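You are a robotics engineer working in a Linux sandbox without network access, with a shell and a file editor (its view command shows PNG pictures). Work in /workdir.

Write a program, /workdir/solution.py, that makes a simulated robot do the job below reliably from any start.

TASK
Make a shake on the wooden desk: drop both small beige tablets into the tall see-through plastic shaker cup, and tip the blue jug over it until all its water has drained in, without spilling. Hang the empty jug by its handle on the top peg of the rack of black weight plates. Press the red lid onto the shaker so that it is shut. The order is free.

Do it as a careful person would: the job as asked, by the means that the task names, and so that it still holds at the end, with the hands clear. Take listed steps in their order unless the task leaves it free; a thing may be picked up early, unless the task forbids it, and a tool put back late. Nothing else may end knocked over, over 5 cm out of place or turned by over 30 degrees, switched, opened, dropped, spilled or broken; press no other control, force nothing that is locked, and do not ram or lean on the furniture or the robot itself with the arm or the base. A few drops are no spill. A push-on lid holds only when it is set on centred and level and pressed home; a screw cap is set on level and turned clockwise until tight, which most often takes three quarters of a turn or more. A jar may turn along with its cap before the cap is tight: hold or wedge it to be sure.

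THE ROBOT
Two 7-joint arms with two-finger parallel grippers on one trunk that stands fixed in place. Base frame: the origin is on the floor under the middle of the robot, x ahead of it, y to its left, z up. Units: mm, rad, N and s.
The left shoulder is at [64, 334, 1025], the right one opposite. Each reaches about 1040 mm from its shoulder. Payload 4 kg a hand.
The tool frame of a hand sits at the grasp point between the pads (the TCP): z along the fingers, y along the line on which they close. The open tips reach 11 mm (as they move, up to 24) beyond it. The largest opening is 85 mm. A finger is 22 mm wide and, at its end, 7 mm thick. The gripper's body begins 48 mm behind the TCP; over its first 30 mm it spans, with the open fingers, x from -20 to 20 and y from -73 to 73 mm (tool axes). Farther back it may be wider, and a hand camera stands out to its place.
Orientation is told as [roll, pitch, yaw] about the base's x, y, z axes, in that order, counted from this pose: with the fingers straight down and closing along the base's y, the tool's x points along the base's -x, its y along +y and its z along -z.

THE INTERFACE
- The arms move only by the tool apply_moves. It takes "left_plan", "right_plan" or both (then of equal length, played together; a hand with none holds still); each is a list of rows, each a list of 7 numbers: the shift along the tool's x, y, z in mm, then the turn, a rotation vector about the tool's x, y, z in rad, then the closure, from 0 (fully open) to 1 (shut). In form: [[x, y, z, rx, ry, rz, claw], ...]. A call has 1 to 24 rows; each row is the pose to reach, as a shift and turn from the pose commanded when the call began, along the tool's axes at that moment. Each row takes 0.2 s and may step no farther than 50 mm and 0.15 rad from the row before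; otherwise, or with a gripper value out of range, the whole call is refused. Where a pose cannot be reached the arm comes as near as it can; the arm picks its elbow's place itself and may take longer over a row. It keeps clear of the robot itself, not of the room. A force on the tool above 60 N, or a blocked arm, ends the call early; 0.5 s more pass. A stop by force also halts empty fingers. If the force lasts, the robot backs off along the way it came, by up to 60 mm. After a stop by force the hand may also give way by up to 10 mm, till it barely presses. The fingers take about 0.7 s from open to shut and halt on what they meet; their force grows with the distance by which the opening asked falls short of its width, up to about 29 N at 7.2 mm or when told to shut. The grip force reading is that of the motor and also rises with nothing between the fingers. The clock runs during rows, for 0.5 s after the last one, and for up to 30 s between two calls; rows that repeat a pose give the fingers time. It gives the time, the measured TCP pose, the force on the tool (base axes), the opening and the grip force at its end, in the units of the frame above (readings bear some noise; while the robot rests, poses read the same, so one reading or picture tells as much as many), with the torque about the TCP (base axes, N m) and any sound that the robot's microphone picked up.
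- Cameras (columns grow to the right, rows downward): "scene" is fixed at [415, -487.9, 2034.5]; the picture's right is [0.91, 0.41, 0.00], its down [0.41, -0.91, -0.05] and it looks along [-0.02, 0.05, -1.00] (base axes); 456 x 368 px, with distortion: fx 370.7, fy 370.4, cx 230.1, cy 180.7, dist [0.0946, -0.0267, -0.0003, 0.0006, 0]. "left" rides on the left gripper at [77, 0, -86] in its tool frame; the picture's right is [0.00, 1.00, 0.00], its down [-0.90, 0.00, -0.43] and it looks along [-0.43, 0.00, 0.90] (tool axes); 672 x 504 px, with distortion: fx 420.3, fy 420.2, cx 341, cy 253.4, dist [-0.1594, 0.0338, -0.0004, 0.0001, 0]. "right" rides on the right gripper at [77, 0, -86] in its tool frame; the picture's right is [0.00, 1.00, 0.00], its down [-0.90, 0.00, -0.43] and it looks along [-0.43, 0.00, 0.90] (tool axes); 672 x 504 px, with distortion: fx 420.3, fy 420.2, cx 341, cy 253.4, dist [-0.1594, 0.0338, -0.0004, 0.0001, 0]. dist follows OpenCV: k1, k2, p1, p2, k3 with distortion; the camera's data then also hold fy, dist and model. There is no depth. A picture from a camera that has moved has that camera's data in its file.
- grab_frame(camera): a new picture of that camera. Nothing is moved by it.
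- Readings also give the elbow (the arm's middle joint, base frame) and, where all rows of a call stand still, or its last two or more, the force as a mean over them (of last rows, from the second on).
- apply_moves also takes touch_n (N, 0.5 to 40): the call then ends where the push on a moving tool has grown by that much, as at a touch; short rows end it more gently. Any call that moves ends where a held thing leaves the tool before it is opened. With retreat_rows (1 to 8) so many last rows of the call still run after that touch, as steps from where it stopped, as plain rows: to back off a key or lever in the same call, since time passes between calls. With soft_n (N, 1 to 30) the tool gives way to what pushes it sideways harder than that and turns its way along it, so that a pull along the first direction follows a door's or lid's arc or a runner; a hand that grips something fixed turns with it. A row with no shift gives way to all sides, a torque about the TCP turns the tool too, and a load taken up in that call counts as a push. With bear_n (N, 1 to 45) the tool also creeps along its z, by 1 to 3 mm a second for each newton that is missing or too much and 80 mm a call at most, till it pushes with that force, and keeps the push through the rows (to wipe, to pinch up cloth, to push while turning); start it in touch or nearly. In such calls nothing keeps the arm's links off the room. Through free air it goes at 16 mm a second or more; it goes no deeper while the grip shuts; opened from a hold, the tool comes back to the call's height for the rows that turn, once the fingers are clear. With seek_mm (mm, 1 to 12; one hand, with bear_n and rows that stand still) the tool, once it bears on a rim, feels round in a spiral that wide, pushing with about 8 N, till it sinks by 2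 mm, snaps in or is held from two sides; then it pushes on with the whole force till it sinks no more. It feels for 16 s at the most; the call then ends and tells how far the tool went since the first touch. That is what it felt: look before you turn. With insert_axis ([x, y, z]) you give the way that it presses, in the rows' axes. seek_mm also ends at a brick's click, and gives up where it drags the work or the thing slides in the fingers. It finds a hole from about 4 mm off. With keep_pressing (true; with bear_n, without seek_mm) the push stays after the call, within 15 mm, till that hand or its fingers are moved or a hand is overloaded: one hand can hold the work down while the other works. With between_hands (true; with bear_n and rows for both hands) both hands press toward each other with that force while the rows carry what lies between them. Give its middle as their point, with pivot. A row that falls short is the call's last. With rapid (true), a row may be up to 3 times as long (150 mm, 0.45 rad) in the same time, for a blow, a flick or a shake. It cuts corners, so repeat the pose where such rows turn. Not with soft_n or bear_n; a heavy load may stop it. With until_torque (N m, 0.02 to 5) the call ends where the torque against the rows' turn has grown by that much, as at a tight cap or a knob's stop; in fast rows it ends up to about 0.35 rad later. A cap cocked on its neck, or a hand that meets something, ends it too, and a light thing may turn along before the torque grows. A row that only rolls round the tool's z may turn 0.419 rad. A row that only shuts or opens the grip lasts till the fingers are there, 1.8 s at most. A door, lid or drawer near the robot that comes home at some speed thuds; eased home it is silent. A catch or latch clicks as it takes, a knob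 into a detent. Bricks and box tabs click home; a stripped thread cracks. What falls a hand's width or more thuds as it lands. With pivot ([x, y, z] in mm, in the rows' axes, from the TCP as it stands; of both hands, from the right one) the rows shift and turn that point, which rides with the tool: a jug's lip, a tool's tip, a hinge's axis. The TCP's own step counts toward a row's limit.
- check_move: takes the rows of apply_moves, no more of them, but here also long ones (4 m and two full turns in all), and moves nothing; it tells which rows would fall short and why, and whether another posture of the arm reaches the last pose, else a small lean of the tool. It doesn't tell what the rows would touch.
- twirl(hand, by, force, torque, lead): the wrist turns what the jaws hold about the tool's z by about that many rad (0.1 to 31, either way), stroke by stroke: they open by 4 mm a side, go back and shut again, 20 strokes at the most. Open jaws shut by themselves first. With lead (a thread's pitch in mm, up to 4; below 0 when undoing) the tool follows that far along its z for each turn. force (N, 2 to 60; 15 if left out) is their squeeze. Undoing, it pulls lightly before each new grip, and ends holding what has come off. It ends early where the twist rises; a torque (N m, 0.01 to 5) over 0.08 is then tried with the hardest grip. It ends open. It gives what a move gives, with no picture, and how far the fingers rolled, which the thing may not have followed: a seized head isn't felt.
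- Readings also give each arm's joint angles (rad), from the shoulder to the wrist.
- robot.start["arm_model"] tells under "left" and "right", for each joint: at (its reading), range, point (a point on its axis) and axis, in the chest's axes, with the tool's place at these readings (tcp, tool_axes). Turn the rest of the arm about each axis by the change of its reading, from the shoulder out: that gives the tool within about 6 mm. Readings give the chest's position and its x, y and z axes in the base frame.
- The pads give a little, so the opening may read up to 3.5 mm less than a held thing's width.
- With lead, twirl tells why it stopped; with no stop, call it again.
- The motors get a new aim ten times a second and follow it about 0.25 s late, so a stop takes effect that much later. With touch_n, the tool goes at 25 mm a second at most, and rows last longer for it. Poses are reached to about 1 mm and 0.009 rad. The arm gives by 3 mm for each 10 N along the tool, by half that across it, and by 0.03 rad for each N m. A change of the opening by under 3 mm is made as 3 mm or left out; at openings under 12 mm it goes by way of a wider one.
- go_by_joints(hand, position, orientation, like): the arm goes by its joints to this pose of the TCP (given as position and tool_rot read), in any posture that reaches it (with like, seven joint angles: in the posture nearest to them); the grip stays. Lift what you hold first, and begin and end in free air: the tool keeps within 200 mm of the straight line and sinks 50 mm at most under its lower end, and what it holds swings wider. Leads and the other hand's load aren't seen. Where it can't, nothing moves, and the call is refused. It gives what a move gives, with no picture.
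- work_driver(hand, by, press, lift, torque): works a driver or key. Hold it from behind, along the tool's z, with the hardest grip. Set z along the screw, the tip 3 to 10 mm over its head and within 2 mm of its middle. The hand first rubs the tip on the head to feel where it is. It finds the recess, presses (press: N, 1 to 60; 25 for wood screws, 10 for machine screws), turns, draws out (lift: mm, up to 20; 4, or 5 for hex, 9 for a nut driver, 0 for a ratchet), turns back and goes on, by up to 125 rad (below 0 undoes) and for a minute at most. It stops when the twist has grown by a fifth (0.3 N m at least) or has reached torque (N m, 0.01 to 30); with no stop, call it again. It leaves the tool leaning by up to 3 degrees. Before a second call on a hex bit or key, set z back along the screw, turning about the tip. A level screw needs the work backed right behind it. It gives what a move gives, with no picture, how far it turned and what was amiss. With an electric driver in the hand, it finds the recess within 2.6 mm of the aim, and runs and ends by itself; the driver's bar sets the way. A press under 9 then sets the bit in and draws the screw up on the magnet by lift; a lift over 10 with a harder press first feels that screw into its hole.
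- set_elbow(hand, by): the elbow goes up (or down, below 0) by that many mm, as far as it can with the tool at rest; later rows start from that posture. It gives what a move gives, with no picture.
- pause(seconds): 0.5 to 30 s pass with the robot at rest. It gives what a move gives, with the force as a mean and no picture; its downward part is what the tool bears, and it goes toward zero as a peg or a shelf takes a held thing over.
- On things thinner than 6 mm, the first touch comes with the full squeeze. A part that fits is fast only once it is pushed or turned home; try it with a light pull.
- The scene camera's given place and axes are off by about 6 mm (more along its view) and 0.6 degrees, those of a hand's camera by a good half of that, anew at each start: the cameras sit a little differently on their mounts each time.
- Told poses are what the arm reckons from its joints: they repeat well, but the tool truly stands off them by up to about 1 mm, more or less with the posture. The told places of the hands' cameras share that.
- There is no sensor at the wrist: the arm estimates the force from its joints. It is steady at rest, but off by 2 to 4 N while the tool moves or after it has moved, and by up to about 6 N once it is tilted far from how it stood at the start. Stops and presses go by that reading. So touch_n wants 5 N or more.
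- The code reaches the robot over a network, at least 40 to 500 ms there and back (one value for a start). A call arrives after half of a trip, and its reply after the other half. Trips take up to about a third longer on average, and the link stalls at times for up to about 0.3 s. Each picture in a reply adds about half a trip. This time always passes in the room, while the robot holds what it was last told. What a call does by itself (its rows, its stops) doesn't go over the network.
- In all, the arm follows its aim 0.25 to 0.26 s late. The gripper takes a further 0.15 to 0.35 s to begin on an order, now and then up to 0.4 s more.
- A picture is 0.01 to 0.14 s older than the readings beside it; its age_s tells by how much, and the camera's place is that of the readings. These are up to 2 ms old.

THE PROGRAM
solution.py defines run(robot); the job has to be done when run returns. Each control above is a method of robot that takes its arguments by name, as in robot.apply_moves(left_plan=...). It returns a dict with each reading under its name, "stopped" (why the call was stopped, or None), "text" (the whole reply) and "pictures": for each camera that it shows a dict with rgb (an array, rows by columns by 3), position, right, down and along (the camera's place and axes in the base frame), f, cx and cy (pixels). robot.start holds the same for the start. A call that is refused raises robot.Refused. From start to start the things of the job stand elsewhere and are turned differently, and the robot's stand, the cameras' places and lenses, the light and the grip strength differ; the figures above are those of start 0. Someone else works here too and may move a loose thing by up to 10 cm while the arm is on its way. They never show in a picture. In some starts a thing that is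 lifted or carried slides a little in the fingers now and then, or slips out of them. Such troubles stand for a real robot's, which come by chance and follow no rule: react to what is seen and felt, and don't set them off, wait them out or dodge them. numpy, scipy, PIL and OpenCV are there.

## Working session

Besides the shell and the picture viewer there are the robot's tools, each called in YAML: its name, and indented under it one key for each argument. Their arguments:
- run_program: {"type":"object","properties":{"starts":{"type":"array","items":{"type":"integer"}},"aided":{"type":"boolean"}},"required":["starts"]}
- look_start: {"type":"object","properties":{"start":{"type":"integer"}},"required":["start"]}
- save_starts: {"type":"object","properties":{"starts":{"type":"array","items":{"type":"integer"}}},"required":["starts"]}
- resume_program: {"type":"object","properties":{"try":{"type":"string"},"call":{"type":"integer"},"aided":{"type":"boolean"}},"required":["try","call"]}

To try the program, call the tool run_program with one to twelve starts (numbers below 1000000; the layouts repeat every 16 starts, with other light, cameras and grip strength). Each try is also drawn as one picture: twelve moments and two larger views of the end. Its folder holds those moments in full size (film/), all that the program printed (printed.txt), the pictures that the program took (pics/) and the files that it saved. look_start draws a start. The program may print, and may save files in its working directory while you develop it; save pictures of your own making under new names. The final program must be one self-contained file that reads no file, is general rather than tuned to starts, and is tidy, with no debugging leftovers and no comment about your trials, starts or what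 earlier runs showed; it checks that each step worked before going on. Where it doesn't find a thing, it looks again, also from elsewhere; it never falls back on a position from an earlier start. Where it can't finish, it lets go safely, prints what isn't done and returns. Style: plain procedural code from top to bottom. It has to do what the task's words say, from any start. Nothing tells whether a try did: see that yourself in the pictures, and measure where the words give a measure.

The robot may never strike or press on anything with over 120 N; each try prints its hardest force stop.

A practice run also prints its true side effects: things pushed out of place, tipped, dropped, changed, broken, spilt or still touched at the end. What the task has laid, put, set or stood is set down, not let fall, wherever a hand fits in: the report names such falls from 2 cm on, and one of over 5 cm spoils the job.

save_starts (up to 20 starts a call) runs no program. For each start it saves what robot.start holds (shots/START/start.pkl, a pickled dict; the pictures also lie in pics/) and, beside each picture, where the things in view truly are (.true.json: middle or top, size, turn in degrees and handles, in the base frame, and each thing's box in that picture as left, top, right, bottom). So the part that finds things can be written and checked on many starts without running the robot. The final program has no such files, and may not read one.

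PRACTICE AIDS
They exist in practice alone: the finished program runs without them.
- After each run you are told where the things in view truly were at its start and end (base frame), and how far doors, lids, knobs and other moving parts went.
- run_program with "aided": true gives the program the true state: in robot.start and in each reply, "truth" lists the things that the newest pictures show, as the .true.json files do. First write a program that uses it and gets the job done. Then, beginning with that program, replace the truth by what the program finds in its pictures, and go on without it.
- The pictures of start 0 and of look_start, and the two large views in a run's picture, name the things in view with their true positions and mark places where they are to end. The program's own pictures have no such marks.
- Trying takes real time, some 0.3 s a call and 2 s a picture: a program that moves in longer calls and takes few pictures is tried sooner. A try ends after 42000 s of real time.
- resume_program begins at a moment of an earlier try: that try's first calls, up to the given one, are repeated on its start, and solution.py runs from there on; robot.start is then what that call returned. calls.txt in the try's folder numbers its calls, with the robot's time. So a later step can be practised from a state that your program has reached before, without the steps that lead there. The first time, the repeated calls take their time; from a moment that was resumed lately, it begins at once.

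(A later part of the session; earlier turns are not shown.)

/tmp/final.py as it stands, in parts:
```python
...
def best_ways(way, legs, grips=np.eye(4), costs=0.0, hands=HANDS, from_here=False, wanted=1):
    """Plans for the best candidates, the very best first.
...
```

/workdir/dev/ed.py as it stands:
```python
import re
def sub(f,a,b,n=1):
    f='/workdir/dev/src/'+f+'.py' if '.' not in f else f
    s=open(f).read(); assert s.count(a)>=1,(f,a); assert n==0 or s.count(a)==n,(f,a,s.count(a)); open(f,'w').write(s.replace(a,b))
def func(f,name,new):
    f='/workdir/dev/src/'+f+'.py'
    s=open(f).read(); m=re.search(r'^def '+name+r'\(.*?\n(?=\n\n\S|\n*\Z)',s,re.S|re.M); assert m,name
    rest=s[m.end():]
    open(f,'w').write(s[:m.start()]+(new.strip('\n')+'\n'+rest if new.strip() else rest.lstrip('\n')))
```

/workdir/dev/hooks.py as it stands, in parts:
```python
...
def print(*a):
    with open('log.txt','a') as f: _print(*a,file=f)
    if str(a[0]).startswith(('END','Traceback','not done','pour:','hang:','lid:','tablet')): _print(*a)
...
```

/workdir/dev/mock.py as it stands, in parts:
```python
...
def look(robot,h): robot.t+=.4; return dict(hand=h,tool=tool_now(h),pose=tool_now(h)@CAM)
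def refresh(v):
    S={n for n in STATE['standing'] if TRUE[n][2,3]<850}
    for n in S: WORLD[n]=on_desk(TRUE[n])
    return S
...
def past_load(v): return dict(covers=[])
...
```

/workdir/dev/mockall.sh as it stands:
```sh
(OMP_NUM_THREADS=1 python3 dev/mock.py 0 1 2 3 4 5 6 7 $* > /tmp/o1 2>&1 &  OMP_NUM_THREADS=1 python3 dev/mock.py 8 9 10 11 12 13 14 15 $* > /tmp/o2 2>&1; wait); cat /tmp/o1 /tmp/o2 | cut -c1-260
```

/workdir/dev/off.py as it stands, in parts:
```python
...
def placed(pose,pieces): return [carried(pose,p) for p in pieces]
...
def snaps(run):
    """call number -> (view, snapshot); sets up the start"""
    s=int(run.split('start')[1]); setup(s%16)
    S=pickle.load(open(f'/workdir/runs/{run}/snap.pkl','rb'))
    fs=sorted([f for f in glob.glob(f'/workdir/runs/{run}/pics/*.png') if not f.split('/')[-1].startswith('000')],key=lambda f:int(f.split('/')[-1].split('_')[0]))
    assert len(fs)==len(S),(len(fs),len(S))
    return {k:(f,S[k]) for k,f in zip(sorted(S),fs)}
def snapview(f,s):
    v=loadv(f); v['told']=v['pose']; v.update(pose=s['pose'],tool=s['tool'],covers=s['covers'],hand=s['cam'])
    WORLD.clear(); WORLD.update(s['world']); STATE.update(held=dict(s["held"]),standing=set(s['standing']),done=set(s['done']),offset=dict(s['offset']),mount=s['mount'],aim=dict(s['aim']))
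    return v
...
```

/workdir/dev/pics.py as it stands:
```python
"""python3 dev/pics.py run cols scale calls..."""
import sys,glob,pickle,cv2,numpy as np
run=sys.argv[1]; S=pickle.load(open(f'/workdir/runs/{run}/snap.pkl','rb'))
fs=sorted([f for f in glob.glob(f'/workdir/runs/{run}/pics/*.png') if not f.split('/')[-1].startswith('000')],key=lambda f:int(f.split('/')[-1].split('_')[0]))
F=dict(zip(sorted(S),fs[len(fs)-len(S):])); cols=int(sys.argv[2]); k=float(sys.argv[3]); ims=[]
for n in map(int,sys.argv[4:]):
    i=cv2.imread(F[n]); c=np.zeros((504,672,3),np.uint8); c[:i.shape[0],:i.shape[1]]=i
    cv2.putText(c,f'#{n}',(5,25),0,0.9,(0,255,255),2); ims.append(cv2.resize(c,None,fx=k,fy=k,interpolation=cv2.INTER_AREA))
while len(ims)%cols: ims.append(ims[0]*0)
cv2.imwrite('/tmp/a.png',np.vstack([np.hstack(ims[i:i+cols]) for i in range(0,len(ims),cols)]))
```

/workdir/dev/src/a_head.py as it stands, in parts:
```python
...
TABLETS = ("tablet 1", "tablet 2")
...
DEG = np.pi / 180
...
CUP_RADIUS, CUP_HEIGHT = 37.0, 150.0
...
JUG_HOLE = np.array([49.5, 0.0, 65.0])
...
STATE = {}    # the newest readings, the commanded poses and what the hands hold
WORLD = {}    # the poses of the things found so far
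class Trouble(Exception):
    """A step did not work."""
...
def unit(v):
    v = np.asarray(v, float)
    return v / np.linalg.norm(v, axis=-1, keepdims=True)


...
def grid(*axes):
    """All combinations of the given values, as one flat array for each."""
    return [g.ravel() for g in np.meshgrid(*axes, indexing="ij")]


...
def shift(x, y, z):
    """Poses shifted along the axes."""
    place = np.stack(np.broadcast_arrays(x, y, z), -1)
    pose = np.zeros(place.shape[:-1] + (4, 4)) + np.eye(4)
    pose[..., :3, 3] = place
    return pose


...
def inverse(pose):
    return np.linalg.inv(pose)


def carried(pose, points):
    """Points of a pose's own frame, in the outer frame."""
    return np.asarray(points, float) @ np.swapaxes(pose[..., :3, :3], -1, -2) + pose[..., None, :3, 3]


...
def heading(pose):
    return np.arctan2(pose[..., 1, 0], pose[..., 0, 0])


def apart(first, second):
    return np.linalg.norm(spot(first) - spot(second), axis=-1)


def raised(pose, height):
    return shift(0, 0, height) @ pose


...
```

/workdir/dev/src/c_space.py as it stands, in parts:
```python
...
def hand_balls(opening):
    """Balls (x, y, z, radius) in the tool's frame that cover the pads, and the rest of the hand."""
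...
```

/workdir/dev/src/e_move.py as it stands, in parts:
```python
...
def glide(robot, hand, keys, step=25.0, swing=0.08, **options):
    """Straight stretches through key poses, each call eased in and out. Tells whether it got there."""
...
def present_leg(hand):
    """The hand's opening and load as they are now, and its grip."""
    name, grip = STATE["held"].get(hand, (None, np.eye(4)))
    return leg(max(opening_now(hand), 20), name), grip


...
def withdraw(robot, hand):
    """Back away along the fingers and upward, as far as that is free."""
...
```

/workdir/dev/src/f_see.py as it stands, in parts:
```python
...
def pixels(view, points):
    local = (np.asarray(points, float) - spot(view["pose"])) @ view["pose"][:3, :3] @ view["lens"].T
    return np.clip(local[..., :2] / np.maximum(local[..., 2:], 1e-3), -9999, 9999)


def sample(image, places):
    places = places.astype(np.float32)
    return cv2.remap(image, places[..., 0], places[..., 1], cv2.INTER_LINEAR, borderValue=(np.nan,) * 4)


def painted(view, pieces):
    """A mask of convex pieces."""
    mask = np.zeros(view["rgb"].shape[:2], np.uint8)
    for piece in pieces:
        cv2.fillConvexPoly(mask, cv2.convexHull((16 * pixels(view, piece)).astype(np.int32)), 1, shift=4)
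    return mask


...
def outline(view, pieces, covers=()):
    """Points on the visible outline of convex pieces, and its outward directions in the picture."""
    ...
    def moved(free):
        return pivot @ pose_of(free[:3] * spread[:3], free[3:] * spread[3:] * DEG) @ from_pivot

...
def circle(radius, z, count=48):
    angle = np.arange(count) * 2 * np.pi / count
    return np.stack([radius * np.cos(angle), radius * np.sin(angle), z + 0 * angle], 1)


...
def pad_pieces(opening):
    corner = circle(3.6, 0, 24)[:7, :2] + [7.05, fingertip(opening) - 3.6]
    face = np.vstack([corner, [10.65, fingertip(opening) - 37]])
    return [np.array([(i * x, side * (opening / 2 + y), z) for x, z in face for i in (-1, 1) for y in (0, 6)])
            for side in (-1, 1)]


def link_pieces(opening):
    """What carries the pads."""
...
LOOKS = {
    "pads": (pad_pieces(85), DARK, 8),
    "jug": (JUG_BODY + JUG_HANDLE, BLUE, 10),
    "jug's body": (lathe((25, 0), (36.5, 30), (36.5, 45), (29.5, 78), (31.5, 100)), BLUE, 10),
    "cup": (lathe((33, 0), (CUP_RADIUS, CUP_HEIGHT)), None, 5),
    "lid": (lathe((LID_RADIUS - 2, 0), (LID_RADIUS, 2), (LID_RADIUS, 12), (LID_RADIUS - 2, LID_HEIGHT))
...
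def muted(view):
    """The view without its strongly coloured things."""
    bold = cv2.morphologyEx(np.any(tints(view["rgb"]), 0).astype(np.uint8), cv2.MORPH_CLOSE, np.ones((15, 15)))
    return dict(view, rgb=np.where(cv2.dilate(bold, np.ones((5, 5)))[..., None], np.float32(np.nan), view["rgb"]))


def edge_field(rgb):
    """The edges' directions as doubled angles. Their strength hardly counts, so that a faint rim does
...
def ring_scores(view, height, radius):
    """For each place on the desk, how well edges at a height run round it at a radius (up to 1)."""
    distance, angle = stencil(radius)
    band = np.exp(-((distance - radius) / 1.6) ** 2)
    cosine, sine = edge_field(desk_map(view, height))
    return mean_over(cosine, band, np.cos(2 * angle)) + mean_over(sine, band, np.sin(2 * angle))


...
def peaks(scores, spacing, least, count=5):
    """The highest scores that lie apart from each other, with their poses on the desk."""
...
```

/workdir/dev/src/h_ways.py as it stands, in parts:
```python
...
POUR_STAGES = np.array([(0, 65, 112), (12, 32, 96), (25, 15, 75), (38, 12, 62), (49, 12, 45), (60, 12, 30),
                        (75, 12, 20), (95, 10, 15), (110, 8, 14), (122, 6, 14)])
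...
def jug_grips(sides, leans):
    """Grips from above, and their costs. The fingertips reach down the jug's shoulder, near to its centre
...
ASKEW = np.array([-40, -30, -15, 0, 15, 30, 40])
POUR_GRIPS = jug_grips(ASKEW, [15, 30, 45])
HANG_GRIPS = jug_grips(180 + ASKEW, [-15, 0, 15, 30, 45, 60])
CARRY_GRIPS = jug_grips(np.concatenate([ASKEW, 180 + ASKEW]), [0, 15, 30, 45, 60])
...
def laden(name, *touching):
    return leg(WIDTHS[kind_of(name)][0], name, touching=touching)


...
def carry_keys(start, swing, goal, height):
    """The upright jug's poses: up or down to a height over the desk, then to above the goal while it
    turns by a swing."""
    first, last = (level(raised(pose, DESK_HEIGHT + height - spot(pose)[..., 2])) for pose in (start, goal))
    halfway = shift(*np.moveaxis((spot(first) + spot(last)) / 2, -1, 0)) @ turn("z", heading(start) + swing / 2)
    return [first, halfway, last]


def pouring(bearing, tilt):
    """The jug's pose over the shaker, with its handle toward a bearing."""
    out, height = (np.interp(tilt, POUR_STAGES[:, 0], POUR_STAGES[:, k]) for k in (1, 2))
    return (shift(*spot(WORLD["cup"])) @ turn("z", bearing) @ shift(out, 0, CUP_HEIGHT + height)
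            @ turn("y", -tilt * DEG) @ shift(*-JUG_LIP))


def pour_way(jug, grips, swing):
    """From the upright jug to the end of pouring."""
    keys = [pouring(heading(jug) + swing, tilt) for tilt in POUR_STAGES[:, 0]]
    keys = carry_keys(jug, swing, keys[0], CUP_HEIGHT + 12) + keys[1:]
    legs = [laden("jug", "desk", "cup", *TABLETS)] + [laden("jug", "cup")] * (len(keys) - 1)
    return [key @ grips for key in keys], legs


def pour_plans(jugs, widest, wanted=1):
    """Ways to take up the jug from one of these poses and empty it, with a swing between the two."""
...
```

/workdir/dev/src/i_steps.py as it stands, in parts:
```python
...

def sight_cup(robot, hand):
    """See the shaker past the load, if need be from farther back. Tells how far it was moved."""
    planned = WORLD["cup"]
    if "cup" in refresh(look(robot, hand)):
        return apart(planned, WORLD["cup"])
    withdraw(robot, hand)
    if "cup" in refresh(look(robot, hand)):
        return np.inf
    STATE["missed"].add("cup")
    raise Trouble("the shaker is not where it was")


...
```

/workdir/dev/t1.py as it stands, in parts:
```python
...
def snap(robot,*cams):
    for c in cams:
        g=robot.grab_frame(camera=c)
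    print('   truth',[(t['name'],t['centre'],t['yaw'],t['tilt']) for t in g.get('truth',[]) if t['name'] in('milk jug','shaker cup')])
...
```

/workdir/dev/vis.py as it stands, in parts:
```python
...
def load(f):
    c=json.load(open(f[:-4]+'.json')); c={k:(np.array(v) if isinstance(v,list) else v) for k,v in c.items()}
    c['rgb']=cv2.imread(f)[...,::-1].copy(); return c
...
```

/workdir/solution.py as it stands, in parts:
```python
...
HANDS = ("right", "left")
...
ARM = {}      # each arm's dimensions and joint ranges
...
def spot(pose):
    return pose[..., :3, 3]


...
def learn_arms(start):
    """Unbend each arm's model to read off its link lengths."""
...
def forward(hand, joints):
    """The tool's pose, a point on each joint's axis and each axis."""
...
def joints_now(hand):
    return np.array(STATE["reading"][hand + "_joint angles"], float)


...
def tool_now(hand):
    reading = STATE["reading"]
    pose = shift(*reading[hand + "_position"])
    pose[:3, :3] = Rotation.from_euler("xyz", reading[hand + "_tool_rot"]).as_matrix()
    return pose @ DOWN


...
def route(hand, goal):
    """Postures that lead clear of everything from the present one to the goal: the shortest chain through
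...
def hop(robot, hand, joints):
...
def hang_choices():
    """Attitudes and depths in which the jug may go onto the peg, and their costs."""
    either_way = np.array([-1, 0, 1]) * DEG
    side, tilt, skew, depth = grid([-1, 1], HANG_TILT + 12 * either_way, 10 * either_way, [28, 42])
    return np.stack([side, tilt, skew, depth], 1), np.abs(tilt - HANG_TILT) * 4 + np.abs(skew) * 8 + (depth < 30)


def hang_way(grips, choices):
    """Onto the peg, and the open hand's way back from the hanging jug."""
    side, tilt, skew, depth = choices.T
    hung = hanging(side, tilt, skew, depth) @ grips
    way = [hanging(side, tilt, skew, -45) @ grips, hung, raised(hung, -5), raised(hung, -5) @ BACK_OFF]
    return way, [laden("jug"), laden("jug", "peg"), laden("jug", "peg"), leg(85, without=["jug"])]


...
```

```bash
cd /workdir; sed -n '/===== hang/,$p' runs/023_start76/log.txt | cut -c1-150 | sed -n '14,62p'; echo; sed -n '/===== hang/,$p' runs/023_start75/log.txt | cut -c1-150 | sed -n '16,34p'; echo;  sed -n '/===== hang/,$p' runs/023_start69/log.txt | grep -v "apply r" | cut -c1-150 | head -30
```

```text
#132 259.0 apply r rows7  desk[-401.5  -91.2   94.4] op66.9/38.8 F[-3.6  0.7 -2. ] slack0.55  
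#133 look right 0.86 [ 6.6  1.  -2.5] 
    grip change [ 0.4 -0.1 -0.8] [-0.5 -1.3  0.2] tilt 1.3 [0.6] water 0
#134 261.0 apply r rows6  desk[-400.1  -91.   134.2] op66.9/39.0 F[-2.2  0.9 -2.9] slack0.47  
  -- thread ['right'] t=261
  brought the peg cost 2.1 25
#137 look right 0.86 [ 6.6  1.  -2.5] 
    grip change [ 0.2 -0.1 -0.9] [ 0.  -0.5  0.5] tilt 63.6 [0.73] water 0
      fit peg 0.53 [-0.7  0.8 -0. ] [0. 0. 0.]
#138 267.3 apply r rows6  desk[-298.4  490.7  298.7] op66.9/38.4 F[-5.2 -3.2 -1. ] slack0.74  
#139 look right 0.86 [ 6.6  1.  -2.5] 
    grip change [ 0.2  0.  -0.5] [-0.1 -0.2 -0. ] tilt 64.0 [0.77] water 0
      fit peg 0.60 [ 0.6  0.9 -0.2] [0. 0. 0.]
#140 269.2 apply r rows5  desk[-287.1  491.1  298.1] op66.9/39.0 F[-4.7 -3.1 -0.8] slack0.74  
#141 272.2 apply r rows18 touch desk[-258.2  491.8  297.4] op66.9/38.9 F[-6.  -1.4 -1.9] slack0.73 stopped in row 12 (right hand): the force on the to
#142 275.4 apply r rows13  desk[-316.5  491.2  298.5] op66.9/39.1 F[-5.2 -2.6 -2.7] slack0.74  
  -- thread ['right'] t=275
#143 276.9 apply r rows4  desk[-316.4  491.1  298.9] op66.9/38.7 F[-5.2 -2.5 -2.7] slack0.74  
  brought the peg cost 2.0 25
#144 look right 0.86 [ 6.6  1.  -2.5] 
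    grip change [ 0.1  0.1 -0.1] [-0.1  0.  -0.1] tilt 64.1 [0.72] water 0
      fit peg 0.66 [ 0.2  0.5 -0.4] [0. 0. 0.]
#145 279.0 apply r rows6  desk[-295.7  492.   298.2] op66.9/38.8 F[-4.5 -2.6 -2.1] slack0.74  
#146 look right 0.86 [ 6.6  1.  -2.5] 
    grip change [ 0.1  0.  -0.1] [-0.1  0.  -0.1] tilt 64.0 [0.72] water 0
      fit peg 0.60 [0.  0.8 0.3] [0. 0. 0.]
#147 280.8 apply r rows5  desk[-286.5  493.   299.2] op66.9/39.3 F[-4.3 -2.3 -1.1] slack0.74  
#148 283.6 apply r rows18 touch desk[-259.5  492.8  298. ] op66.9/38.6 F[-4.8 -2.8 -1.8] slack0.73 stopped in row 11 (right hand): the force on the to
#149 286.8 apply r rows13  desk[-317.2  492.8  299. ] op66.9/38.6 F[-3.4 -2.3 -1. ] slack0.74  
  -- thread ['right'] t=287
#150 288.3 apply r rows4  desk[-317.2  493.3  298.9] op66.9/38.8 F[-3.6 -2.1 -1.1] slack0.74  
  brought the peg cost 2.0 25
#151 look right 0.86 [ 6.6  1.  -2.5] 
    grip change [-0.1 -0.   0.3] [ 0.  -0.   0.1] tilt 64.0 [0.75] water 0
      fit peg 0.58 [ 0.1 -0.1 -0.3] [0. 0. 0.]
#152 290.4 apply r rows6  desk[-297.   492.4  298.4] op66.9/39.2 F[-5.5 -2.1 -1.3] slack0.74  
#153 look right 0.86 [ 6.6  1.  -2.5] 
    grip change [ 0.   0.  -0.1] [-0.1  0.  -0.1] tilt 64.0 [0.7] water 0
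      fit peg 0.60 [ 0.   0.1 -0. ] [0. 0. 0.]
#154 292.4 apply r rows5  desk[-287.1  493.   298.2] op66.9/38.7 F[-4.  -2.4 -0.6] slack0.74  
#155 295.3 apply r rows18 touch desk[-259.3  492.8  298. ] op66.9/38.9 F[-4.6 -2.2 -2.7] slack0.73 stopped in row 11 (right hand): the force on the to
#156 298.5 apply r rows13  desk[-316.8  491.4  298.9] op66.9/38.7 F[-3.7 -1.8 -1.9] slack0.74  
  -- thread ['right'] t=298
#157 300.0 apply r rows4  desk[-316.7  491.9  298.6] op66.9/39.2 F[-3.8 -1.7 -1.9] slack0.74  
  brought the peg cost 2.0 25
#158 look right 0.86 [ 6.6  1.  -2.5] 
    grip change [-0.   0.   0.1] [0.  0.  0.1] tilt 64.2 [0.77] water 0
      fit peg 0.63 [ 0.2 -0.1 -0. ] [0. 0. 0.]
#159 302.1 apply r rows6  desk[-296.6  492.   298.8] op66.9/38.7 F[-3.9 -2.7 -2.3] slack0.74  

    grip change [-0.9 -0.   0.6] [ 0.2 -0.4  0.1] tilt 0.5 [0.57] water 0
#138 287.2 apply r rows6  desk[-440.7  -51.8  135.3] op66.8/23.5 F[-0.1 -0.1 -2.9] slack0.79  
  -- thread ['right'] t=287
  brought the peg cost 0.4 27
#140 look right 0.85 [ 2.  -1.1  1.7] 
    grip change [ 0.2 -0.2  0.2] [0.1 0.6 0.1] tilt 64.3 [0.64] water 0
      fit peg 0.61 [ 0.6  0.2 -0.4] [0. 0. 0.]
#141 292.4 apply r rows6  desk[-292.2  490.   299.1] op66.8/23.9 F[ 0.  -2.2 -3.2] slack0.90  
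#142 look right 0.85 [ 2.  -1.1  1.7] 
    grip change [-0.1 -0.1  0.1] [ 0.1 -0.1  0.2] tilt 64.3 [0.62] water 0
      fit peg 0.66 [-3.4  0.2  0.3] [0. 0. 0.]
#143 294.3 apply r rows4  desk[-285.7  489.3  299.9] op66.8/23.6 F[ 0.8 -1.2 -4.6] slack0.89  
#144 297.3 apply r rows18 touch desk[-256.7  489.8  298.9] op66.8/23.6 F[ 1.3 -2.4 -5.8] slack0.74 stopped in row 12 (right hand): the force on the to
#145 300.6 apply r rows13  desk[-315.1  489.2  300.4] op66.8/23.4 F[ 1.9 -0.1 -4.5] slack0.92  
  -- thread ['right'] t=301
#146 302.2 apply r rows4  desk[-315.1  489.6  300.2] op66.8/23.7 F[ 1.9 -0.1 -4.5] slack0.91  
  brought the peg cost 0.2 27
#147 look right 0.85 [ 2.  -1.1  1.7] 
    grip change [ 0.  0. -0.] [-0.  0.  0.] tilt 64.3 [0.64] water 0

===== hang [] t=132
  -- take ['jug'] t=132
  begin right 165/45 cost 2.8
#73 look right 0.88 [ 0.4  3.3 -1.1] 
    seen: cup [-411.5 -110.6]  moved0.0 | jug [-518.7  -55.8]  moved1.1 | lid [-557.  -222.2]  moved3.7   scores [0.97, 0.86, 0.88]
#76 look right 0.88 [ 0.4  3.3 -1.1] 
      fit jug 0.80 [-0.3  0.1 -0.1] [0.  0.  0.1]
#78 look right 0.88 [ 0.4  3.3 -1.1] 
      fit jug 0.79 [-0.5 -0.1 -0.3] [0.  0.  0.1]
#81 look right 0.88 [ 0.4  3.3 -1.1] 
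    grip change [0.  0.4 1. ] [0.2 1.3 0. ] tilt 1.4 [0.82] water 0
  -- thread ['right'] t=160
#85 go_by_joints REFUSED it found no way there; nothing moved
#90 go_by_joints REFUSED it found no way there; nothing moved
#91 go_by_joints REFUSED it found no way there; nothing moved
#92 go_by_joints REFUSED it found no way there; nothing moved
hang: the right arm found no way
===== recover [] t=176
  brought set the jug down cost 6.3 16
  -- set_down ['right'] t=184
#96 look right 0.88 [ 0.4  3.3 -1.1] 
    grip change [ 0.  -0.1  0. ] [-0.  -0.5 -0.4] tilt 0.4 [0.73] water 0
#98 look right 0.88 [ 0.4  3.3 -1.1] 
    grip change [-0.   0.1 -0. ] [-0.1 -0.1 -0.1] tilt 0.6 [0.75] water 0
#103 look right 0.88 [ 0.4  3.3 -1.1] 
    seen: cup [-411.5 -110.6]  moved0.0 | jug [-522.2  -54.4]  moved2.3   scores [0.97, 0.86, 0.0]
  -- withdraw ['right'] t=197
===== hang [] t=201
  -- take ['jug'] t=201
  begin right 150/30 cost 2.0
```

```bash
cd /workdir; grep "begin right 1\|begin right 2\|=====\|touch desk\[-2" runs/023_start76/log.txt | cut -c1-100 | sed -n '/hang/,$p'; grep "begin right 1\|begin right 2\|=====\|touch desk\[-2" runs/023_start75/log.txt | cut -c1-100 | sed -n '/hang/,$p'; python3 dev/pics.py 023_start76 2 0.9 139; cp /tmp/a.png /tmp/b.png;  python3 dev/pics.py 023_start75 2 0.9 142;python3 -c "
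import cv2,numpy as np
b=cv2.imread('/tmp/b.png');a=cv2.imread('/tmp/a.png');w=a.shape[1]//2
cv2.imwrite('/tmp/a.png',np.hstack([b[:,:w],a[:,:w]]))"
```

```text
===== hang [] t=232
  begin right 140/30 cost 4.9
#141 272.2 apply r rows18 touch desk[-258.2  491.8  297.4] op66.9/38.9 F[-6.  -1.4 -1.9] slack0.73 s
#148 283.6 apply r rows18 touch desk[-259.5  492.8  298. ] op66.9/38.6 F[-4.8 -2.8 -1.8] slack0.73 s
#155 295.3 apply r rows18 touch desk[-259.3  492.8  298. ] op66.9/38.9 F[-4.6 -2.2 -2.7] slack0.73 s
#162 306.9 apply r rows18 touch desk[-257.1  491.8  296.2] op66.9/38.5 F[-4.8 -2.5 -5.2] slack0.74 s
===== recover [] t=310
===== hang [] t=335
  begin right 140/30 cost 4.4
#194 364.3 apply r rows18 touch desk[-240.2  489.4  295.9] op66.9/39.5 F[-3.2 -2.5 -4.5] slack0.67 s
#201 376.8 apply r rows18 touch desk[-258.3  490.4  297.6] op66.3/39.8 F[-6.1 -2.3 -4.4] slack0.76 s
#208 388.7 apply r rows18 touch desk[-260.5  490.4  298.5] op66.3/39.6 F[-4.9 -3.9 -0.8] slack0.77 s
#215 400.4 apply r rows18 touch desk[-258.5  488.7  298.2] op66.3/39.0 F[-5.  -3.3 -4.7] slack0.77 s
===== recover [] t=404
===== hang [] t=436
  begin right 140/30 cost 4.7
#249 464.3 apply r rows18 touch desk[-230.3  492.   295.6] op66.9/39.7 F[-5.6 -5.4 -5.7] slack0.61  
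#250 467.1 apply r rows14 touch desk[-230.4  492.4  293.4] op66.9/39.6 F[-4.1 -2.8 -0.7] slack0.62 s
===== close_shaker [] t=472
  begin right 140/12 cost 2.5
===== hang [] t=258
  begin right 140/30 cost 3.2
#144 297.3 apply r rows18 touch desk[-256.7  489.8  298.9] op66.8/23.6 F[ 1.3 -2.4 -5.8] slack0.74 s
#151 309.6 apply r rows18 touch desk[-257.2  488.8  299.3] op66.8/23.7 F[ 2.3 -1.7 -4.4] slack0.78 s
#158 321.7 apply r rows18 touch desk[-257.2  490.   298.4] op66.8/24.5 F[ 0.7 -2.6 -5.2] slack0.77 s
#165 333.8 apply r rows18 touch desk[-259.1  490.2  300.6] op66.8/23.6 F[ 0.6 -1.2 -3.8] slack0.77 s
===== recover [] t=337
===== hang [] t=364
  begin right 140/30 cost 1.5
#196 393.0 apply r rows18 touch desk[-238.4  489.5  297.5] op66.8/23.9 F[ 3.3 -1.2 -5.5] slack0.62 s
#203 405.7 apply r rows18 touch desk[-258.9  490.   300.5] op66.8/24.0 F[ 0.8 -2.2 -4.8] slack0.77 s
#210 417.9 apply r rows18 touch desk[-257.2  489.9  299. ] op66.8/23.4 F[ 0.6 -2.3 -6.8] slack0.75 s
#217 430.2 apply r rows18 touch desk[-257.2  490.   298.7] op66.8/23.8 F[ 0.1 -3.4 -7.1] slack0.76 s
===== recover [] t=434
===== hang [] t=464
  begin right 150/45 cost 2.3
#249 495.2 apply r rows18 touch desk[-228.9  489.7  298.8] op66.5/23.4 F[ 0.9 -0.4 -4.6] slack0.65  
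#250 498.4 apply r rows14 touch desk[-229.1  489.7  295.1] op66.5/23.7 F[ 1.5  0.1 -0.6] slack0.65 s
===== close_shaker [] t=503
  begin right 150/12 cost 2.4
```

View /tmp/a.png

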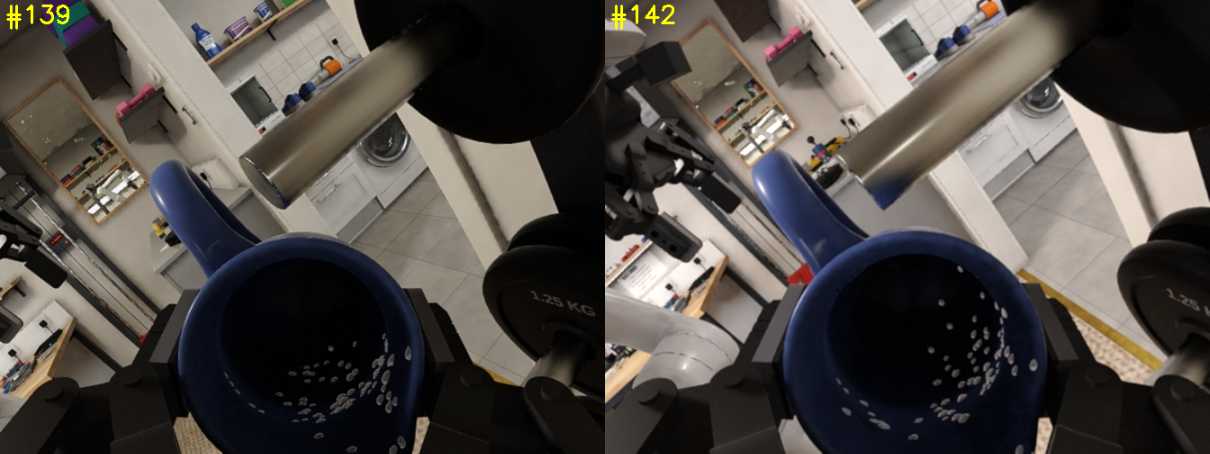

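```bash
cd /workdir; cat > /tmp/w.py <<'E'
exec(open('/workdir/dev/off.py').read())
def dense(p):
    a,b=np.triu_indices(len(p),1); s=np.linspace(0,1,9)[:,None,None]; return (p[a]*(1-s)+p[b]*s).reshape(-1,3)
pads=np.vstack([dense(p) for p in pad_pieces(67)]); links=np.vstack([dense(p) for p in link_pieces(67)])
B=hand_balls(66)[0]
for side in (140,150,157,165,180):
    o=[]
    for lean in (-15,0,15,30,45,60):
        g,c=jug_grips([side],[lean])
        if not len(g): o.append('      -      '); continue
        f=lambda P:np.hypot(*(carried(g[0],P)-JUG_HOLE)[:,[0,2]].T).min()-12.5
        b=(np.hypot(*(carried(g[0],B[:,:3])-JUG_HOLE)[:,[0,2]].T)-B[:,3]).min()-12.5
        o.append('%4.1f %4.1f %4.1f'%(f(pads),f(links),b))
    print(side,' | '.join(o))
E
python3 /tmp/w.py; for r in runs/022_* runs/023_*; do f=$r/log.txt; [ -f $f ] || f=$r/printed.txt; echo -n "$r: "; sed -n '/===== hang/,/===== close/p' $f | grep "begin right\|begin left\|brought the peg" | grep -v "/180" | awk '{printf "%s %s; ", $3, $NF}'; echo; done
```

```text
140  4.1 -4.3  1.8 |  3.5 -4.0  1.2 |  1.7 -4.5 -0.8 | -0.7 -0.3 -2.3 |       -       |       -      
150  8.6  1.2  6.6 |  8.1  1.6  6.3 |  5.8  1.0  4.1 |  3.2  2.5  2.2 |  2.9  7.0  1.9 |  5.0  9.5  3.3
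157 12.2  5.8 10.5 | 11.8  6.3 10.3 |  9.3  5.6  8.0 |  6.7  6.1  6.0 |  5.6  9.2  5.0 |  6.8 12.7  5.5
165 16.7 11.6 15.3 | 16.5 12.4 15.3 | 13.9 11.5 12.8 | 11.2 11.8 10.8 |  9.6 13.4  9.4 |  9.8 16.3  9.1
180 26.2 23.2 25.0 | 26.4 24.9 25.2 | 23.5 23.8 22.6 | 20.8 23.8 20.6 | 19.2 25.1 19.2 | 19.0 27.4 18.7
runs/022_start48: 150/15 1.3; peg 27; 
runs/022_start49: 150/15 1.4; 150/15 1.2; peg 27; 150/15 1.0; peg 27; 150/15 1.4; 140/15 1.4; peg 27; 150/15 2.6; peg 33; 
runs/022_start51: 150/15 1.4; peg 27; 
runs/022_start52: 150/15 2.3; peg 27; 
runs/022_start56: 150/15 1.6; peg 27; 
runs/022_start57: 150/15 1.4; peg 27; 
runs/023_start66: 150/15 1.3; peg 27; 
runs/023_start69: 165/45 2.8; 150/30 2.0; peg 27; 160/35 2.4; 100/35 2.4; 
runs/023_start70: 
runs/023_start71: 220/15 7.0; peg 31; 
runs/023_start74: 150/15 1.5; peg 27; 
runs/023_start75: 140/30 3.2; peg 27; peg 27; peg 27; peg 27; 140/30 1.5; peg 27; peg 27; peg 27; peg 27; 150/45 2.3; peg 27; 
runs/023_start76: 140/30 4.9; peg 25; peg 25; peg 25; peg 25; 140/30 4.4; peg 25; peg 25; peg 25; peg 25; 140/30 4.7; peg 25; 
runs/023_start77: 210/15 3.1; peg 25; 
runs/023_start78: 
runs/023_start79: 150/15 1.4; peg 27; 
```

```bash
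cd /workdir; sed -n '80,96p' runs/023_start69/calls.txt | cut -c1-260; grep -c REFUSED runs/023_*/log.txt | tr '\n' ' '; grep -h REFUSED runs/02[23]_*/*.txt | cut -d' ' -f2- | sort | uniq -c
```

```text
80 158.5 s apply_moves
81 158.6 s grab_frame
82 160.5 s apply_moves
83 163.2 s go_by_joints
84 166.7 s go_by_joints
85 169.4 s go_by_joints
86 171.5 s go_by_joints
87 173.8 s go_by_joints
88 176.0 s go_by_joints
89 180.0 s apply_moves
90 184.2 s apply_moves
91 185.5 s apply_moves
92 185.6 s grab_frame
93 187.3 s apply_moves
94 187.4 s grab_frame
95 189.5 s apply_moves
96 192.2 s apply_moves
runs/023_start66/log.txt:3 runs/023_start69/log.txt:4 runs/023_start70/log.txt:0 runs/023_start71/log.txt:1 runs/023_start74/log.txt:0 runs/023_start75/log.txt:0 runs/023_start76/log.txt:0 runs/023_start77/log.txt:3 runs/023_start78/log.txt:0 runs/023_start79/log.txt:0      14 go_by_joints REFUSED it found no way there; nothing moved
```

```bash
cd /workdir; cat > /tmp/w.py <<'E'
exec(open('/workdir/dev/off.py').read())
def cands(view):
    plain, found = muted(view), []
    field = cv2.GaussianBlur(np.dstack(edge_field(view["rgb"])), (0, 0), 1.0)
    rim = ring_scores(plain, CUP_HEIGHT, 36.5)
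    rims = [pose for _, pose in peaks(rim, 15, 0.3)]
    for score, pose in peaks(rim + 0.7 * ring_scores(plain, 1, 32.5), 15, 0.25):
        pose = next((other for other in rims if apart(other, pose) < 4), pose)
        points, outward = outline(view, placed(pose, LOOKS["cup"][0]))
        if len(points) > 20:
            angle = 2 * np.arctan2(outward[:, 1], outward[:, 0])
            along = sample(field, pixels(view, points)[:, None])[:, 0] * np.stack([np.cos(angle), np.sin(angle)], 1)
            found.append((score+np.nansum(along) / (len(points) + 20), pose))
    return found
for run in sorted(glob.glob('/workdir/runs/02[23]_*')):
    run=run.split('/')[-1]; S=snaps(run); o=[]
    for k,(f,sn) in S.items():
        if sn['held'].get(sn['cam'],[0])[0]!='jug' or 'pour' in sn['done'] or 'cup' not in sn['world']: continue
        v=snapview(f,sn); g=sn['held'][sn['cam']][1]; jug=v['tool']@inverse(g)
        tilt=np.arccos(min(1,jug[2,2]))/DEG
        if tilt>30 or jug[2,3]<900 or len(o)>4: continue
        C=cands(past_load(v)); near=[(s,apart(p,WORLD['cup'])) for s,p in C if apart(p,WORLD['cup'])<12]; far=[(s,apart(p,WORLD['cup'])) for s,p in C if apart(p,WORLD['cup'])>=12]
        o.append(f"#{k} l{np.arccos(-g[2,2])/DEG:.0f} t{tilt:.0f} "+('%.2f@%.0f'%max(near) if near else '-')+' / '+('%.2f@%.0f'%max(far) if far else '-'))
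    print(run[-2:],' | '.join(o))
E
python3 /tmp/w.py
```

```text
48 #63 l29 t0 1.14@0 / 0.56@135 | #64 l29 t0 1.13@0 / 0.53@135 | #91 l29 t1 1.05@0 / 0.53@135 | #92 l29 t1 1.07@0 / 0.52@136 | #94 l29 t12 1.16@1 / 0.38@120
49 #65 l15 t0 1.34@1 / 0.58@178 | #66 l15 t0 1.33@0 / 0.55@179 | #68 l15 t12 1.39@1 / 0.56@162 | #70 l15 t25 1.05@1 / 0.37@15 | #88 l14 t1 1.25@1 / 0.53@16
51 #64 l30 t1 1.15@2 / 0.42@140 | #65 l30 t1 1.16@0 / 0.42@142 | #67 l29 t12 1.34@0 / 0.50@103 | #69 l29 t25 1.16@1 / 0.30@100 | #87 l27 t0 1.14@2 / 0.43@134
52 #84 l30 t0 1.36@2 / 0.51@100 | #85 l30 t0 1.36@0 / 0.51@101 | #87 l29 t12 1.48@2 / 0.48@105 | #89 l29 t25 1.44@0 / 0.40@126 | #107 l28 t0 1.30@1 / 0.57@104
56 #62 l29 t0 1.07@0 / 0.57@84 | #63 l29 t0 1.06@0 / 0.56@84 | #65 l29 t12 1.60@0 / 0.47@16 | #67 l29 t25 1.45@0 / 0.56@95 | #85 l29 t0 0.98@0 / 0.59@20
57 #61 l30 t0 1.34@2 / 0.53@160 | #62 l30 t1 1.33@0 / 0.44@126 | #64 l29 t12 1.40@1 / 0.48@117 | #66 l29 t25 1.30@2 / 0.41@157 | #84 l28 t1 1.09@2 / 0.48@73
66 #67 l30 t0 1.20@1 / 0.46@73 | #68 l30 t0 1.19@0 / 0.45@73 | #70 l29 t12 1.33@0 / 0.55@110 | #72 l29 t25 1.36@1 / 0.55@275 | #90 l28 t0 1.15@2 / 0.42@73
69 #34 l29 t0 1.38@1 / 0.66@192 | #35 l29 t0 1.38@0 / 0.60@183 | #37 l29 t12 1.52@1 / 0.66@208 | #39 l29 t25 1.72@1 / 0.58@196 | #57 l29 t0 1.28@1 / 0.74@236
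70 #83 l45 t1 - / 0.65@322 | #85 l45 t0 0.60@1 / 0.57@252 | #110 l45 t0 - / 0.63@323 | #112 l45 t0 - / 0.60@253 | #139 l45 t1 - / 0.66@323
71 #59 l45 t1 0.93@3 / 0.44@133 | #60 l45 t1 0.92@3 / 0.44@133 | #62 l40 t12 1.03@4 / 0.45@117 | #64 l40 t25 1.17@1 / 0.50@108 | #96 l45 t0 0.92@1 / 0.42@131
74 #66 l15 t0 1.26@3 / 0.52@21 | #67 l15 t0 1.27@0 / 0.52@20 | #69 l15 t12 1.28@1 / 0.39@17 | #71 l15 t25 1.43@0 / 0.42@95 | #89 l14 t0 1.24@2 / 0.59@15
75 #89 l29 t0 1.36@2 / 0.55@113 | #90 l29 t1 1.36@0 / 0.54@112 | #92 l29 t12 1.57@1 / 0.55@104 | #94 l29 t25 1.44@1 / 0.50@103 | #112 l29 t1 1.17@2 / 0.54@112
76 #87 l45 t0 0.77@2 / 0.63@309 | #88 l45 t0 - / 0.64@309 | #90 l45 t12 0.98@2 / 0.56@126 | #92 l45 t25 1.40@1 / 0.43@75 | #110 l45 t0 - / 0.60@306
77 #100 l32 t0 1.39@1 / 0.56@117 | #101 l32 t0 1.37@0 / 0.55@117 | #103 l31 t12 1.60@1 / 0.51@100 | #105 l30 t25 1.53@1 / 0.57@169 | #123 l32 t0 1.25@0 / 0.53@117
78 #64 l45 t0 - / 0.62@298 | #66 l45 t0 - / 0.72@287
79 #69 l29 t1 1.19@0 / 0.50@169 | #70 l29 t0 1.20@0 / 0.48@170 | #72 l29 t12 1.50@1 / 0.44@107 | #74 l29 t25 1.07@1 / - | #92 l27 t1 1.08@2 / 0.61@19
```

```bash
cd /workdir; cat > /tmp/w.py <<'E'
exec(open('/workdir/dev/off.py').read())
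S=snaps('023_start70'); v0=snapview(*S[83]); M=inverse(v0['tool'])@v0['pose']
def vis(tool,g):
    v=dict(v0,pose=tool@M,tool=tool,covers=placed(tool,pad_pieces(66)+link_pieces(66))+placed(tool@inverse(g),LOOKS['jug'][0]))
    free=1-cv2.dilate(painted(v,v['covers']),np.ones((9,9)))+0*v0['rgb'][...,0]
    return [np.nan_to_num(sample(free,pixels(v,carried(WORLD['cup'],circle(r,z)))[:,None])).mean() for r,z in((36.5,150),(32.5,1))]
for side in (0,15,30,40):
  for lean in (15,30,45):
    g,_=jug_grips([side],[lean])
    if not len(g): continue
    g=g[0]; t=pouring(0,0)@g; d=-unit(t[:3,2]*[1,1,0])
    print(side,lean,'horiz',' '.join('%d:%.1f/%.1f'%(b,*vis(shift(*b*d)@t,g)) for b in (0,30,60,90)),' out',' '.join('%d:%.1f/%.1f'%(b,*vis(shift(b,0,0)@t,g)) for b in (30,60,90)),' along',' '.join('%d:%.1f/%.1f'%(b,*vis(t@shift(0,0,-b),g)) for b in (45,90,135)))
E
python3 /tmp/w.py
```

```text
0 15 horiz 0:0.8/1.0 30:0.5/1.0 60:0.1/0.8 90:0.0/0.5  out 30:0.5/1.0 60:0.1/0.8 90:0.0/0.5  along 45:0.9/1.0 90:1.0/1.0 135:1.0/1.0
0 30 horiz 0:1.0/0.8 30:1.0/1.0 60:0.6/1.0 90:0.3/1.0  out 30:1.0/1.0 60:0.6/1.0 90:0.3/1.0  along 45:1.0/1.0 90:1.0/1.0 135:1.0/1.0
0 45 horiz 0:0.7/0.0 30:1.0/0.0 60:1.0/0.5 90:1.0/0.8  out 30:1.0/0.0 60:1.0/0.5 90:1.0/0.8  along 45:0.8/0.0 90:1.0/0.0 135:1.0/0.3
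15 15 horiz 0:0.8/1.0 30:0.5/1.0 60:0.2/0.9 90:0.0/0.5  out 30:0.5/1.0 60:0.2/1.0 90:0.0/0.5  along 45:0.9/1.0 90:1.0/1.0 135:1.0/1.0
15 30 horiz 0:1.0/0.8 30:1.0/1.0 60:0.6/1.0 90:0.4/1.0  out 30:1.0/1.0 60:0.7/1.0 90:0.4/1.0  along 45:1.0/1.0 90:1.0/1.0 135:1.0/1.0
15 45 horiz 0:0.7/0.0 30:1.0/0.0 60:1.0/0.5 90:1.0/0.8  out 30:1.0/0.0 60:1.0/0.5 90:1.0/0.8  along 45:0.8/0.0 90:1.0/0.0 135:1.0/0.3
30 15 horiz 0:1.0/1.0 30:0.6/1.0 60:0.3/1.0 90:0.0/0.6  out 30:0.7/1.0 60:0.4/1.0 90:0.1/0.8  along 45:1.0/1.0 90:1.0/1.0 135:1.0/1.0
30 30 horiz 0:1.0/0.8 30:1.0/1.0 60:0.8/1.0 90:0.5/1.0  out 30:1.0/1.0 60:1.0/1.0 90:0.6/1.0  along 45:1.0/1.0 90:1.0/1.0 135:1.0/1.0
30 45 horiz 0:0.8/0.0 30:1.0/0.1 60:1.0/0.6 90:1.0/0.9  out 30:1.0/0.2 60:1.0/0.6 90:1.0/0.9  along 45:0.8/0.0 90:1.0/0.2 135:1.0/0.5
40 15 horiz 0:1.0/1.0 30:0.7/1.0 60:0.4/1.0 90:0.0/0.8  out 30:0.8/1.0 60:0.6/1.0 90:0.3/1.0  along 45:1.0/1.0 90:1.0/1.0 135:1.0/1.0
40 30 horiz 0:1.0/0.8 30:1.0/1.0 60:1.0/1.0 90:0.6/1.0  out 30:1.0/1.0 60:1.0/1.0 90:0.9/1.0  along 45:1.0/1.0 90:1.0/1.0 135:1.0/1.0
```

```bash
cd /workdir; cat > /tmp/e.py <<'E'
exec(open('/workdir/dev/ed.py').read())
func('h_ways','pour_way','''def pour_way(jug, grips, swing):
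    """From the upright jug to the end of pouring. The jug first halts where the camera sees the shaker
    past it: the farther out, the more the hand leans."""
    keys = [pouring(heading(jug) + swing, tilt) for tilt in POUR_STAGES[:, 0]]
    halt = keys[0] @ shift(3 * np.maximum(np.arccos(-grips[..., 2, 2]) / DEG - 25, 0), 0, 0)
    keys = carry_keys(jug, swing, halt, CUP_HEIGHT + 12) + keys[1:]
    legs = [laden("jug", "desk", "cup", *TABLETS)] + [laden("jug", "cup")] * (len(keys) - 1)
    return [key @ grips for key in keys], legs
''')
func('i_steps','sight_cup','''def sight_cup(robot, hand):
    """See the shaker past the load, if need be from farther back. Tells how far it was moved."""
    planned = WORLD["cup"]
    for _ in range(3):
        if "cup" in refresh(look(robot, hand)):
            return apart(planned, WORLD["cup"])
        withdraw(robot, hand, rise=0)
    STATE["missed"].add("cup")
    raise Trouble("the shaker is not where it was")
''')
func('e_move','withdraw','''def withdraw(robot, hand, rise=100):
    """Back away along the fingers and upward, as far as that is free."""
    back, up = grid([0, 45, 90], np.linspace(0, rise, 3))
    stretch, grip = present_leg(hand)
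    goals = raised(STATE["aim"][hand] @ shift(0, 0, -back), up)
    for plan in best_ways([goals], [stretch], grip, (190 - back - up) / 30, [hand], True):
        glide(robot, hand, plan["way"], 15)
''')
sub('h_ways','HANG_GRIPS = jug_grips(180 + ASKEW, [-15, 0, 15, 30, 45, 60])','HANG_GRIPS = jug_grips(np.arange(156, 205, 12), [-15, 0, 15, 30, 45, 60])    # more askew, a finger meets the peg')
E
python3 /tmp/e.py; bash dev/mockall.sh 2>&1 | sed 's/t[RL][0-9]*\/[-0-9]*:[0-9.]* >shaker:[0-9.]* //g' | cut -c1-190
```

```text
0 5 sim 280 cpu 12 jR0/30:1.2 tip122 >down:1.6 set[-320  -55] jR156/30:1.4 >peg:1.0 lR230/0:1.9 >shaker:0.4
1 5 sim 271 cpu 11 jR330/15:5.8 tip122 >down:1.5 set[-320  -55] jR156/30:1.4 >peg:0.8 lR230/0:2.0 >shaker:0.4
2 5 sim 274 cpu 14 jR330/15:3.5 tip122 >down:1.6 set[-400  -55] jR156/30:1.4 >peg:0.6 lR230/0:2.0 >shaker:0.5
3 5 sim 282 cpu 12 jR0/30:1.2 tip122 >down:1.8 set[-400  -90] jR156/30:1.6 >peg:0.8 lR230/0:2.0 >shaker:0.6
4 5 sim 293 cpu 11 jR345/30:1.2 tip122 >down:2.8 set[-360  -55] jR156/15:2.6 >peg:1.9 lR230/0:2.0 >shaker:0.2
5 5 sim 282 cpu 7 jR320/30:6.1 tip122 >down:3.9 set[-560 -125] jR156/30:2.5 >peg:1.3 lR140/12:2.7 >shaker:0.3
6 5 sim 316 cpu 11 jR140/30:7.2 set[-360  -55] jR30/45:2.4 tip122 >down:5.4 set[-360  -55] jR156/30:5.3 >peg:1.9 lR140/12:2.5 >shaker:0.7
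7 5 sim 275 cpu 9 jR330/45:3.9 tip122 >down:8.8 set[-360  -55] jR204/15:8.3 >peg:7.9 lR290/0:2.2 >shaker:0.6
8 5 sim 270 cpu 10 jR15/30:2.3 tip122 >down:1.8 set[-280  -55] jR156/30:1.8 >peg:0.5 lR290/0:2.2 >shaker:0.4
9 5 sim 264 cpu 9 jR330/30:2.1 tip122 >down:2.1 set[-560 -125] jR156/0:2.1 >peg:1.6 lR280/0:1.9 >shaker:0.7
10 5 sim 292 cpu 11 jR30/15:6.7 tip122 >down:1.7 set[-320  -55] jR156/30:1.3 >peg:0.7 lR230/0:2.0 >shaker:0.4
11 5 sim 312 cpu 12 jL195/60:3.8 set[-400  -55] jR345/30:2.4 tip122 >down:5.2 set[-440  -55] jR156/15:5.0 >peg:2.9 lR140/12:2.5 >shaker:0.7
12 5 sim 327 cpu 10 jR30/45:25.9 set[-360  -55] jR330/30:1.8 tip122 >down:7.1 set[-400  -55] jL180/60:5.8 >peg:2.9 lR140/12:4.5 >shaker:0.2
13 5 sim 318 cpu 11 jL180/60:4.8 set[-360  -55] jR330/30:3.6 tip122 >down:4.1 set[-360  -55] jR204/15:3.8 >peg:3.6 lR290/0:2.0 >shaker:0.5
14 5 sim 277 cpu 7 jR30/45:2.0 tip122 >down:3.3 set[-400  -55] jR156/15:3.2 >peg:1.8 lR140/12:2.4 >shaker:0.2
15 5 sim 296 cpu 11 jR0/30:1.8 tip122 >down:2.0 set[-360  -55] jR156/15:1.8 >peg:1.7 lR220/0:3.1 >shaker:0.5
```

```bash
cd /workdir; grep -n "rise\|halt\|HANG_GRIPS =" dev/src/*.py | cut -c1-170; cat dev/src/*.py > /tmp/final.py; python3 dev/lint.py /tmp/final.py; for s in 66 77 71; do grep -B3 -A1 REFUSED runs/023_start$s/log.txt | cut -c1-110 | head -14; echo; done
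```

```text
dev/src/e_move.py:171:def withdraw(robot, hand, rise=100):
dev/src/e_move.py:173:    back, up = grid([0, 45, 90], np.linspace(0, rise, 3))
dev/src/h_ways.py:28:HANG_GRIPS = jug_grips(np.arange(156, 205, 12), [-15, 0, 15, 30, 45, 60])    # more askew, a finger meets the peg
dev/src/h_ways.py:72:    """From the upright jug to the end of pouring. The jug first halts where the camera sees the shaker
dev/src/h_ways.py:75:    halt = keys[0] @ shift(3 * np.maximum(np.arccos(-grips[..., 2, 2]) / DEG - 25, 0), 0, 0)
dev/src/h_ways.py:76:    keys = carry_keys(jug, swing, halt, CUP_HEIGHT + 12) + keys[1:]
dev/src/i_steps.py:108:        withdraw(robot, hand, rise=0)
unused global run
1813 lines
#89 193.0 apply r rows19  desk[-628.3 -122.3  244.6] op67.3/23.6 F[ 1.1  1.6 -3.3] slack0.80  
#90 look right 0.88 [-1.7 -2.1 -1.1] 
    grip change [-0.2 -0.   0. ] [ 0.2 -0.3  0.2] tilt 0.5 [0.82] water 0
#93 go_by_joints REFUSED it found no way there; nothing moved
#96 go_by_joints REFUSED it found no way there; nothing moved
  brought set the jug down cost 1.6 129
--
    grip change [ 0.2  0.3 -0.3] [-0.1  0.8 -0.2] tilt 0.7 [0.7] water 0
#124 256.1 apply r rows6  desk[-399.4  -53.1  130.3] op67.6/23.9 F[ 1.3  1.5 -5. ] slack0.47  
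  -- thread ['right'] t=256
#126 go_by_joints REFUSED it found no way there; nothing moved
  brought the peg cost 0.9 27

    grip change [ 0.9 -0.   0.3] [-0.2 -0.3 -0.3] tilt 0.3 [0.67] water 0
#149 291.4 apply r rows6  desk[-357.6  -55.6  131.3] op66.8/27.9 F[-1.3  0.4 -3.2] slack0.44  
  -- thread ['right'] t=291
#152 go_by_joints REFUSED it found no way there; nothing moved
#154 go_by_joints REFUSED it found no way there; nothing moved
  brought the peg cost 2.9 25
--
===== close_shaker [] t=325
  -- take ['lid'] t=325
  begin right 290/0 cost 1.9
#172 go_by_joints REFUSED it found no way there; nothing moved
#177 look right 0.90 [ 4.8 -0.8 -1.3] 

#118 232.6 apply r rows19  desk[-579.8 -169.7  246.5] op64.8/22.6 F[ 1.   2.8 -1.2] slack0.51  
#119 look right 0.88 [-0.5  0.2  0.1] 
    grip change [-4.3 -0.2  3.3] [-0.1  4.7  0.7] tilt 4.8 [0.24, 0.69, 0.73] water 0
#122 go_by_joints REFUSED it found no way there; nothing moved
  brought set the jug down cost 7.5 43
```

```bash
cd /workdir; python3 - <<'E'
import pickle,base64,glob
S=pickle.load(open('/workdir/runs/023_start69/snap.pkl','rb'))[81]
keep={k:S[k] for k in('world','held','standing','done')}
d=pickle.load(open('/workdir/shots/5/start.pkl','rb'))
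keep['start']={'arm_model':d['arm_model'],'chest position':d['chest position']}
src=''.join(open(f).read() for f in sorted(glob.glob('/workdir/dev/src/*.py')))
src+='''

import pickle,base64
K=pickle.loads(base64.b64decode(%r))
np.set_printoptions(precision=2,suppress=True,linewidth=200)
def run(robot):
    learn_arms(K['start']); WORLD.update(K['world'])
    STATE.update(reading=robot.start,heard='',held=K['held'],done=K['done'],missed=set(),doubt=0.,standing=K['standing'],chance=np.random.default_rng(0))
    STATE['aim']={h:tool_now(h) for h in HANDS}; STATE['closure']={'right':1.,'left':0.}
    h='right'; q=joints_now(h); print('q',q,'other',joints_now('left'),'range',ARM[h]['range'])
    choices,costs=hang_choices(); g=STATE['held'][h][1]
    goal=best_ways(*hang_way(g,choices),g,costs,[h])[0]['posture']; print('goal',goal)
    R=route(h,goal); print(R)
    def attempt_hop(t):
        try: hop(robot,h,t); print('ok  ',t-q,'off',np.abs(joints_now(h)-t).max().round(2)); return True
        except robot.Refused as e: print('REF ',t-q,spot(forward(h,t)[0])-spot(forward(h,q)[0])); return False
    d=R[0]-q
    for s in (0.05,0.12,0.25,0.5,1.0):
        if attempt_hop(q+d/np.abs(d).max()*s):
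            try: hop(robot,h,q)
            except robot.Refused: print('no way back'); q=joints_now(h)
''' % base64.b64encode(pickle.dumps(keep)).decode()
open('/workdir/solution.py','w').write(src)
E
```

```text
(no output)
```

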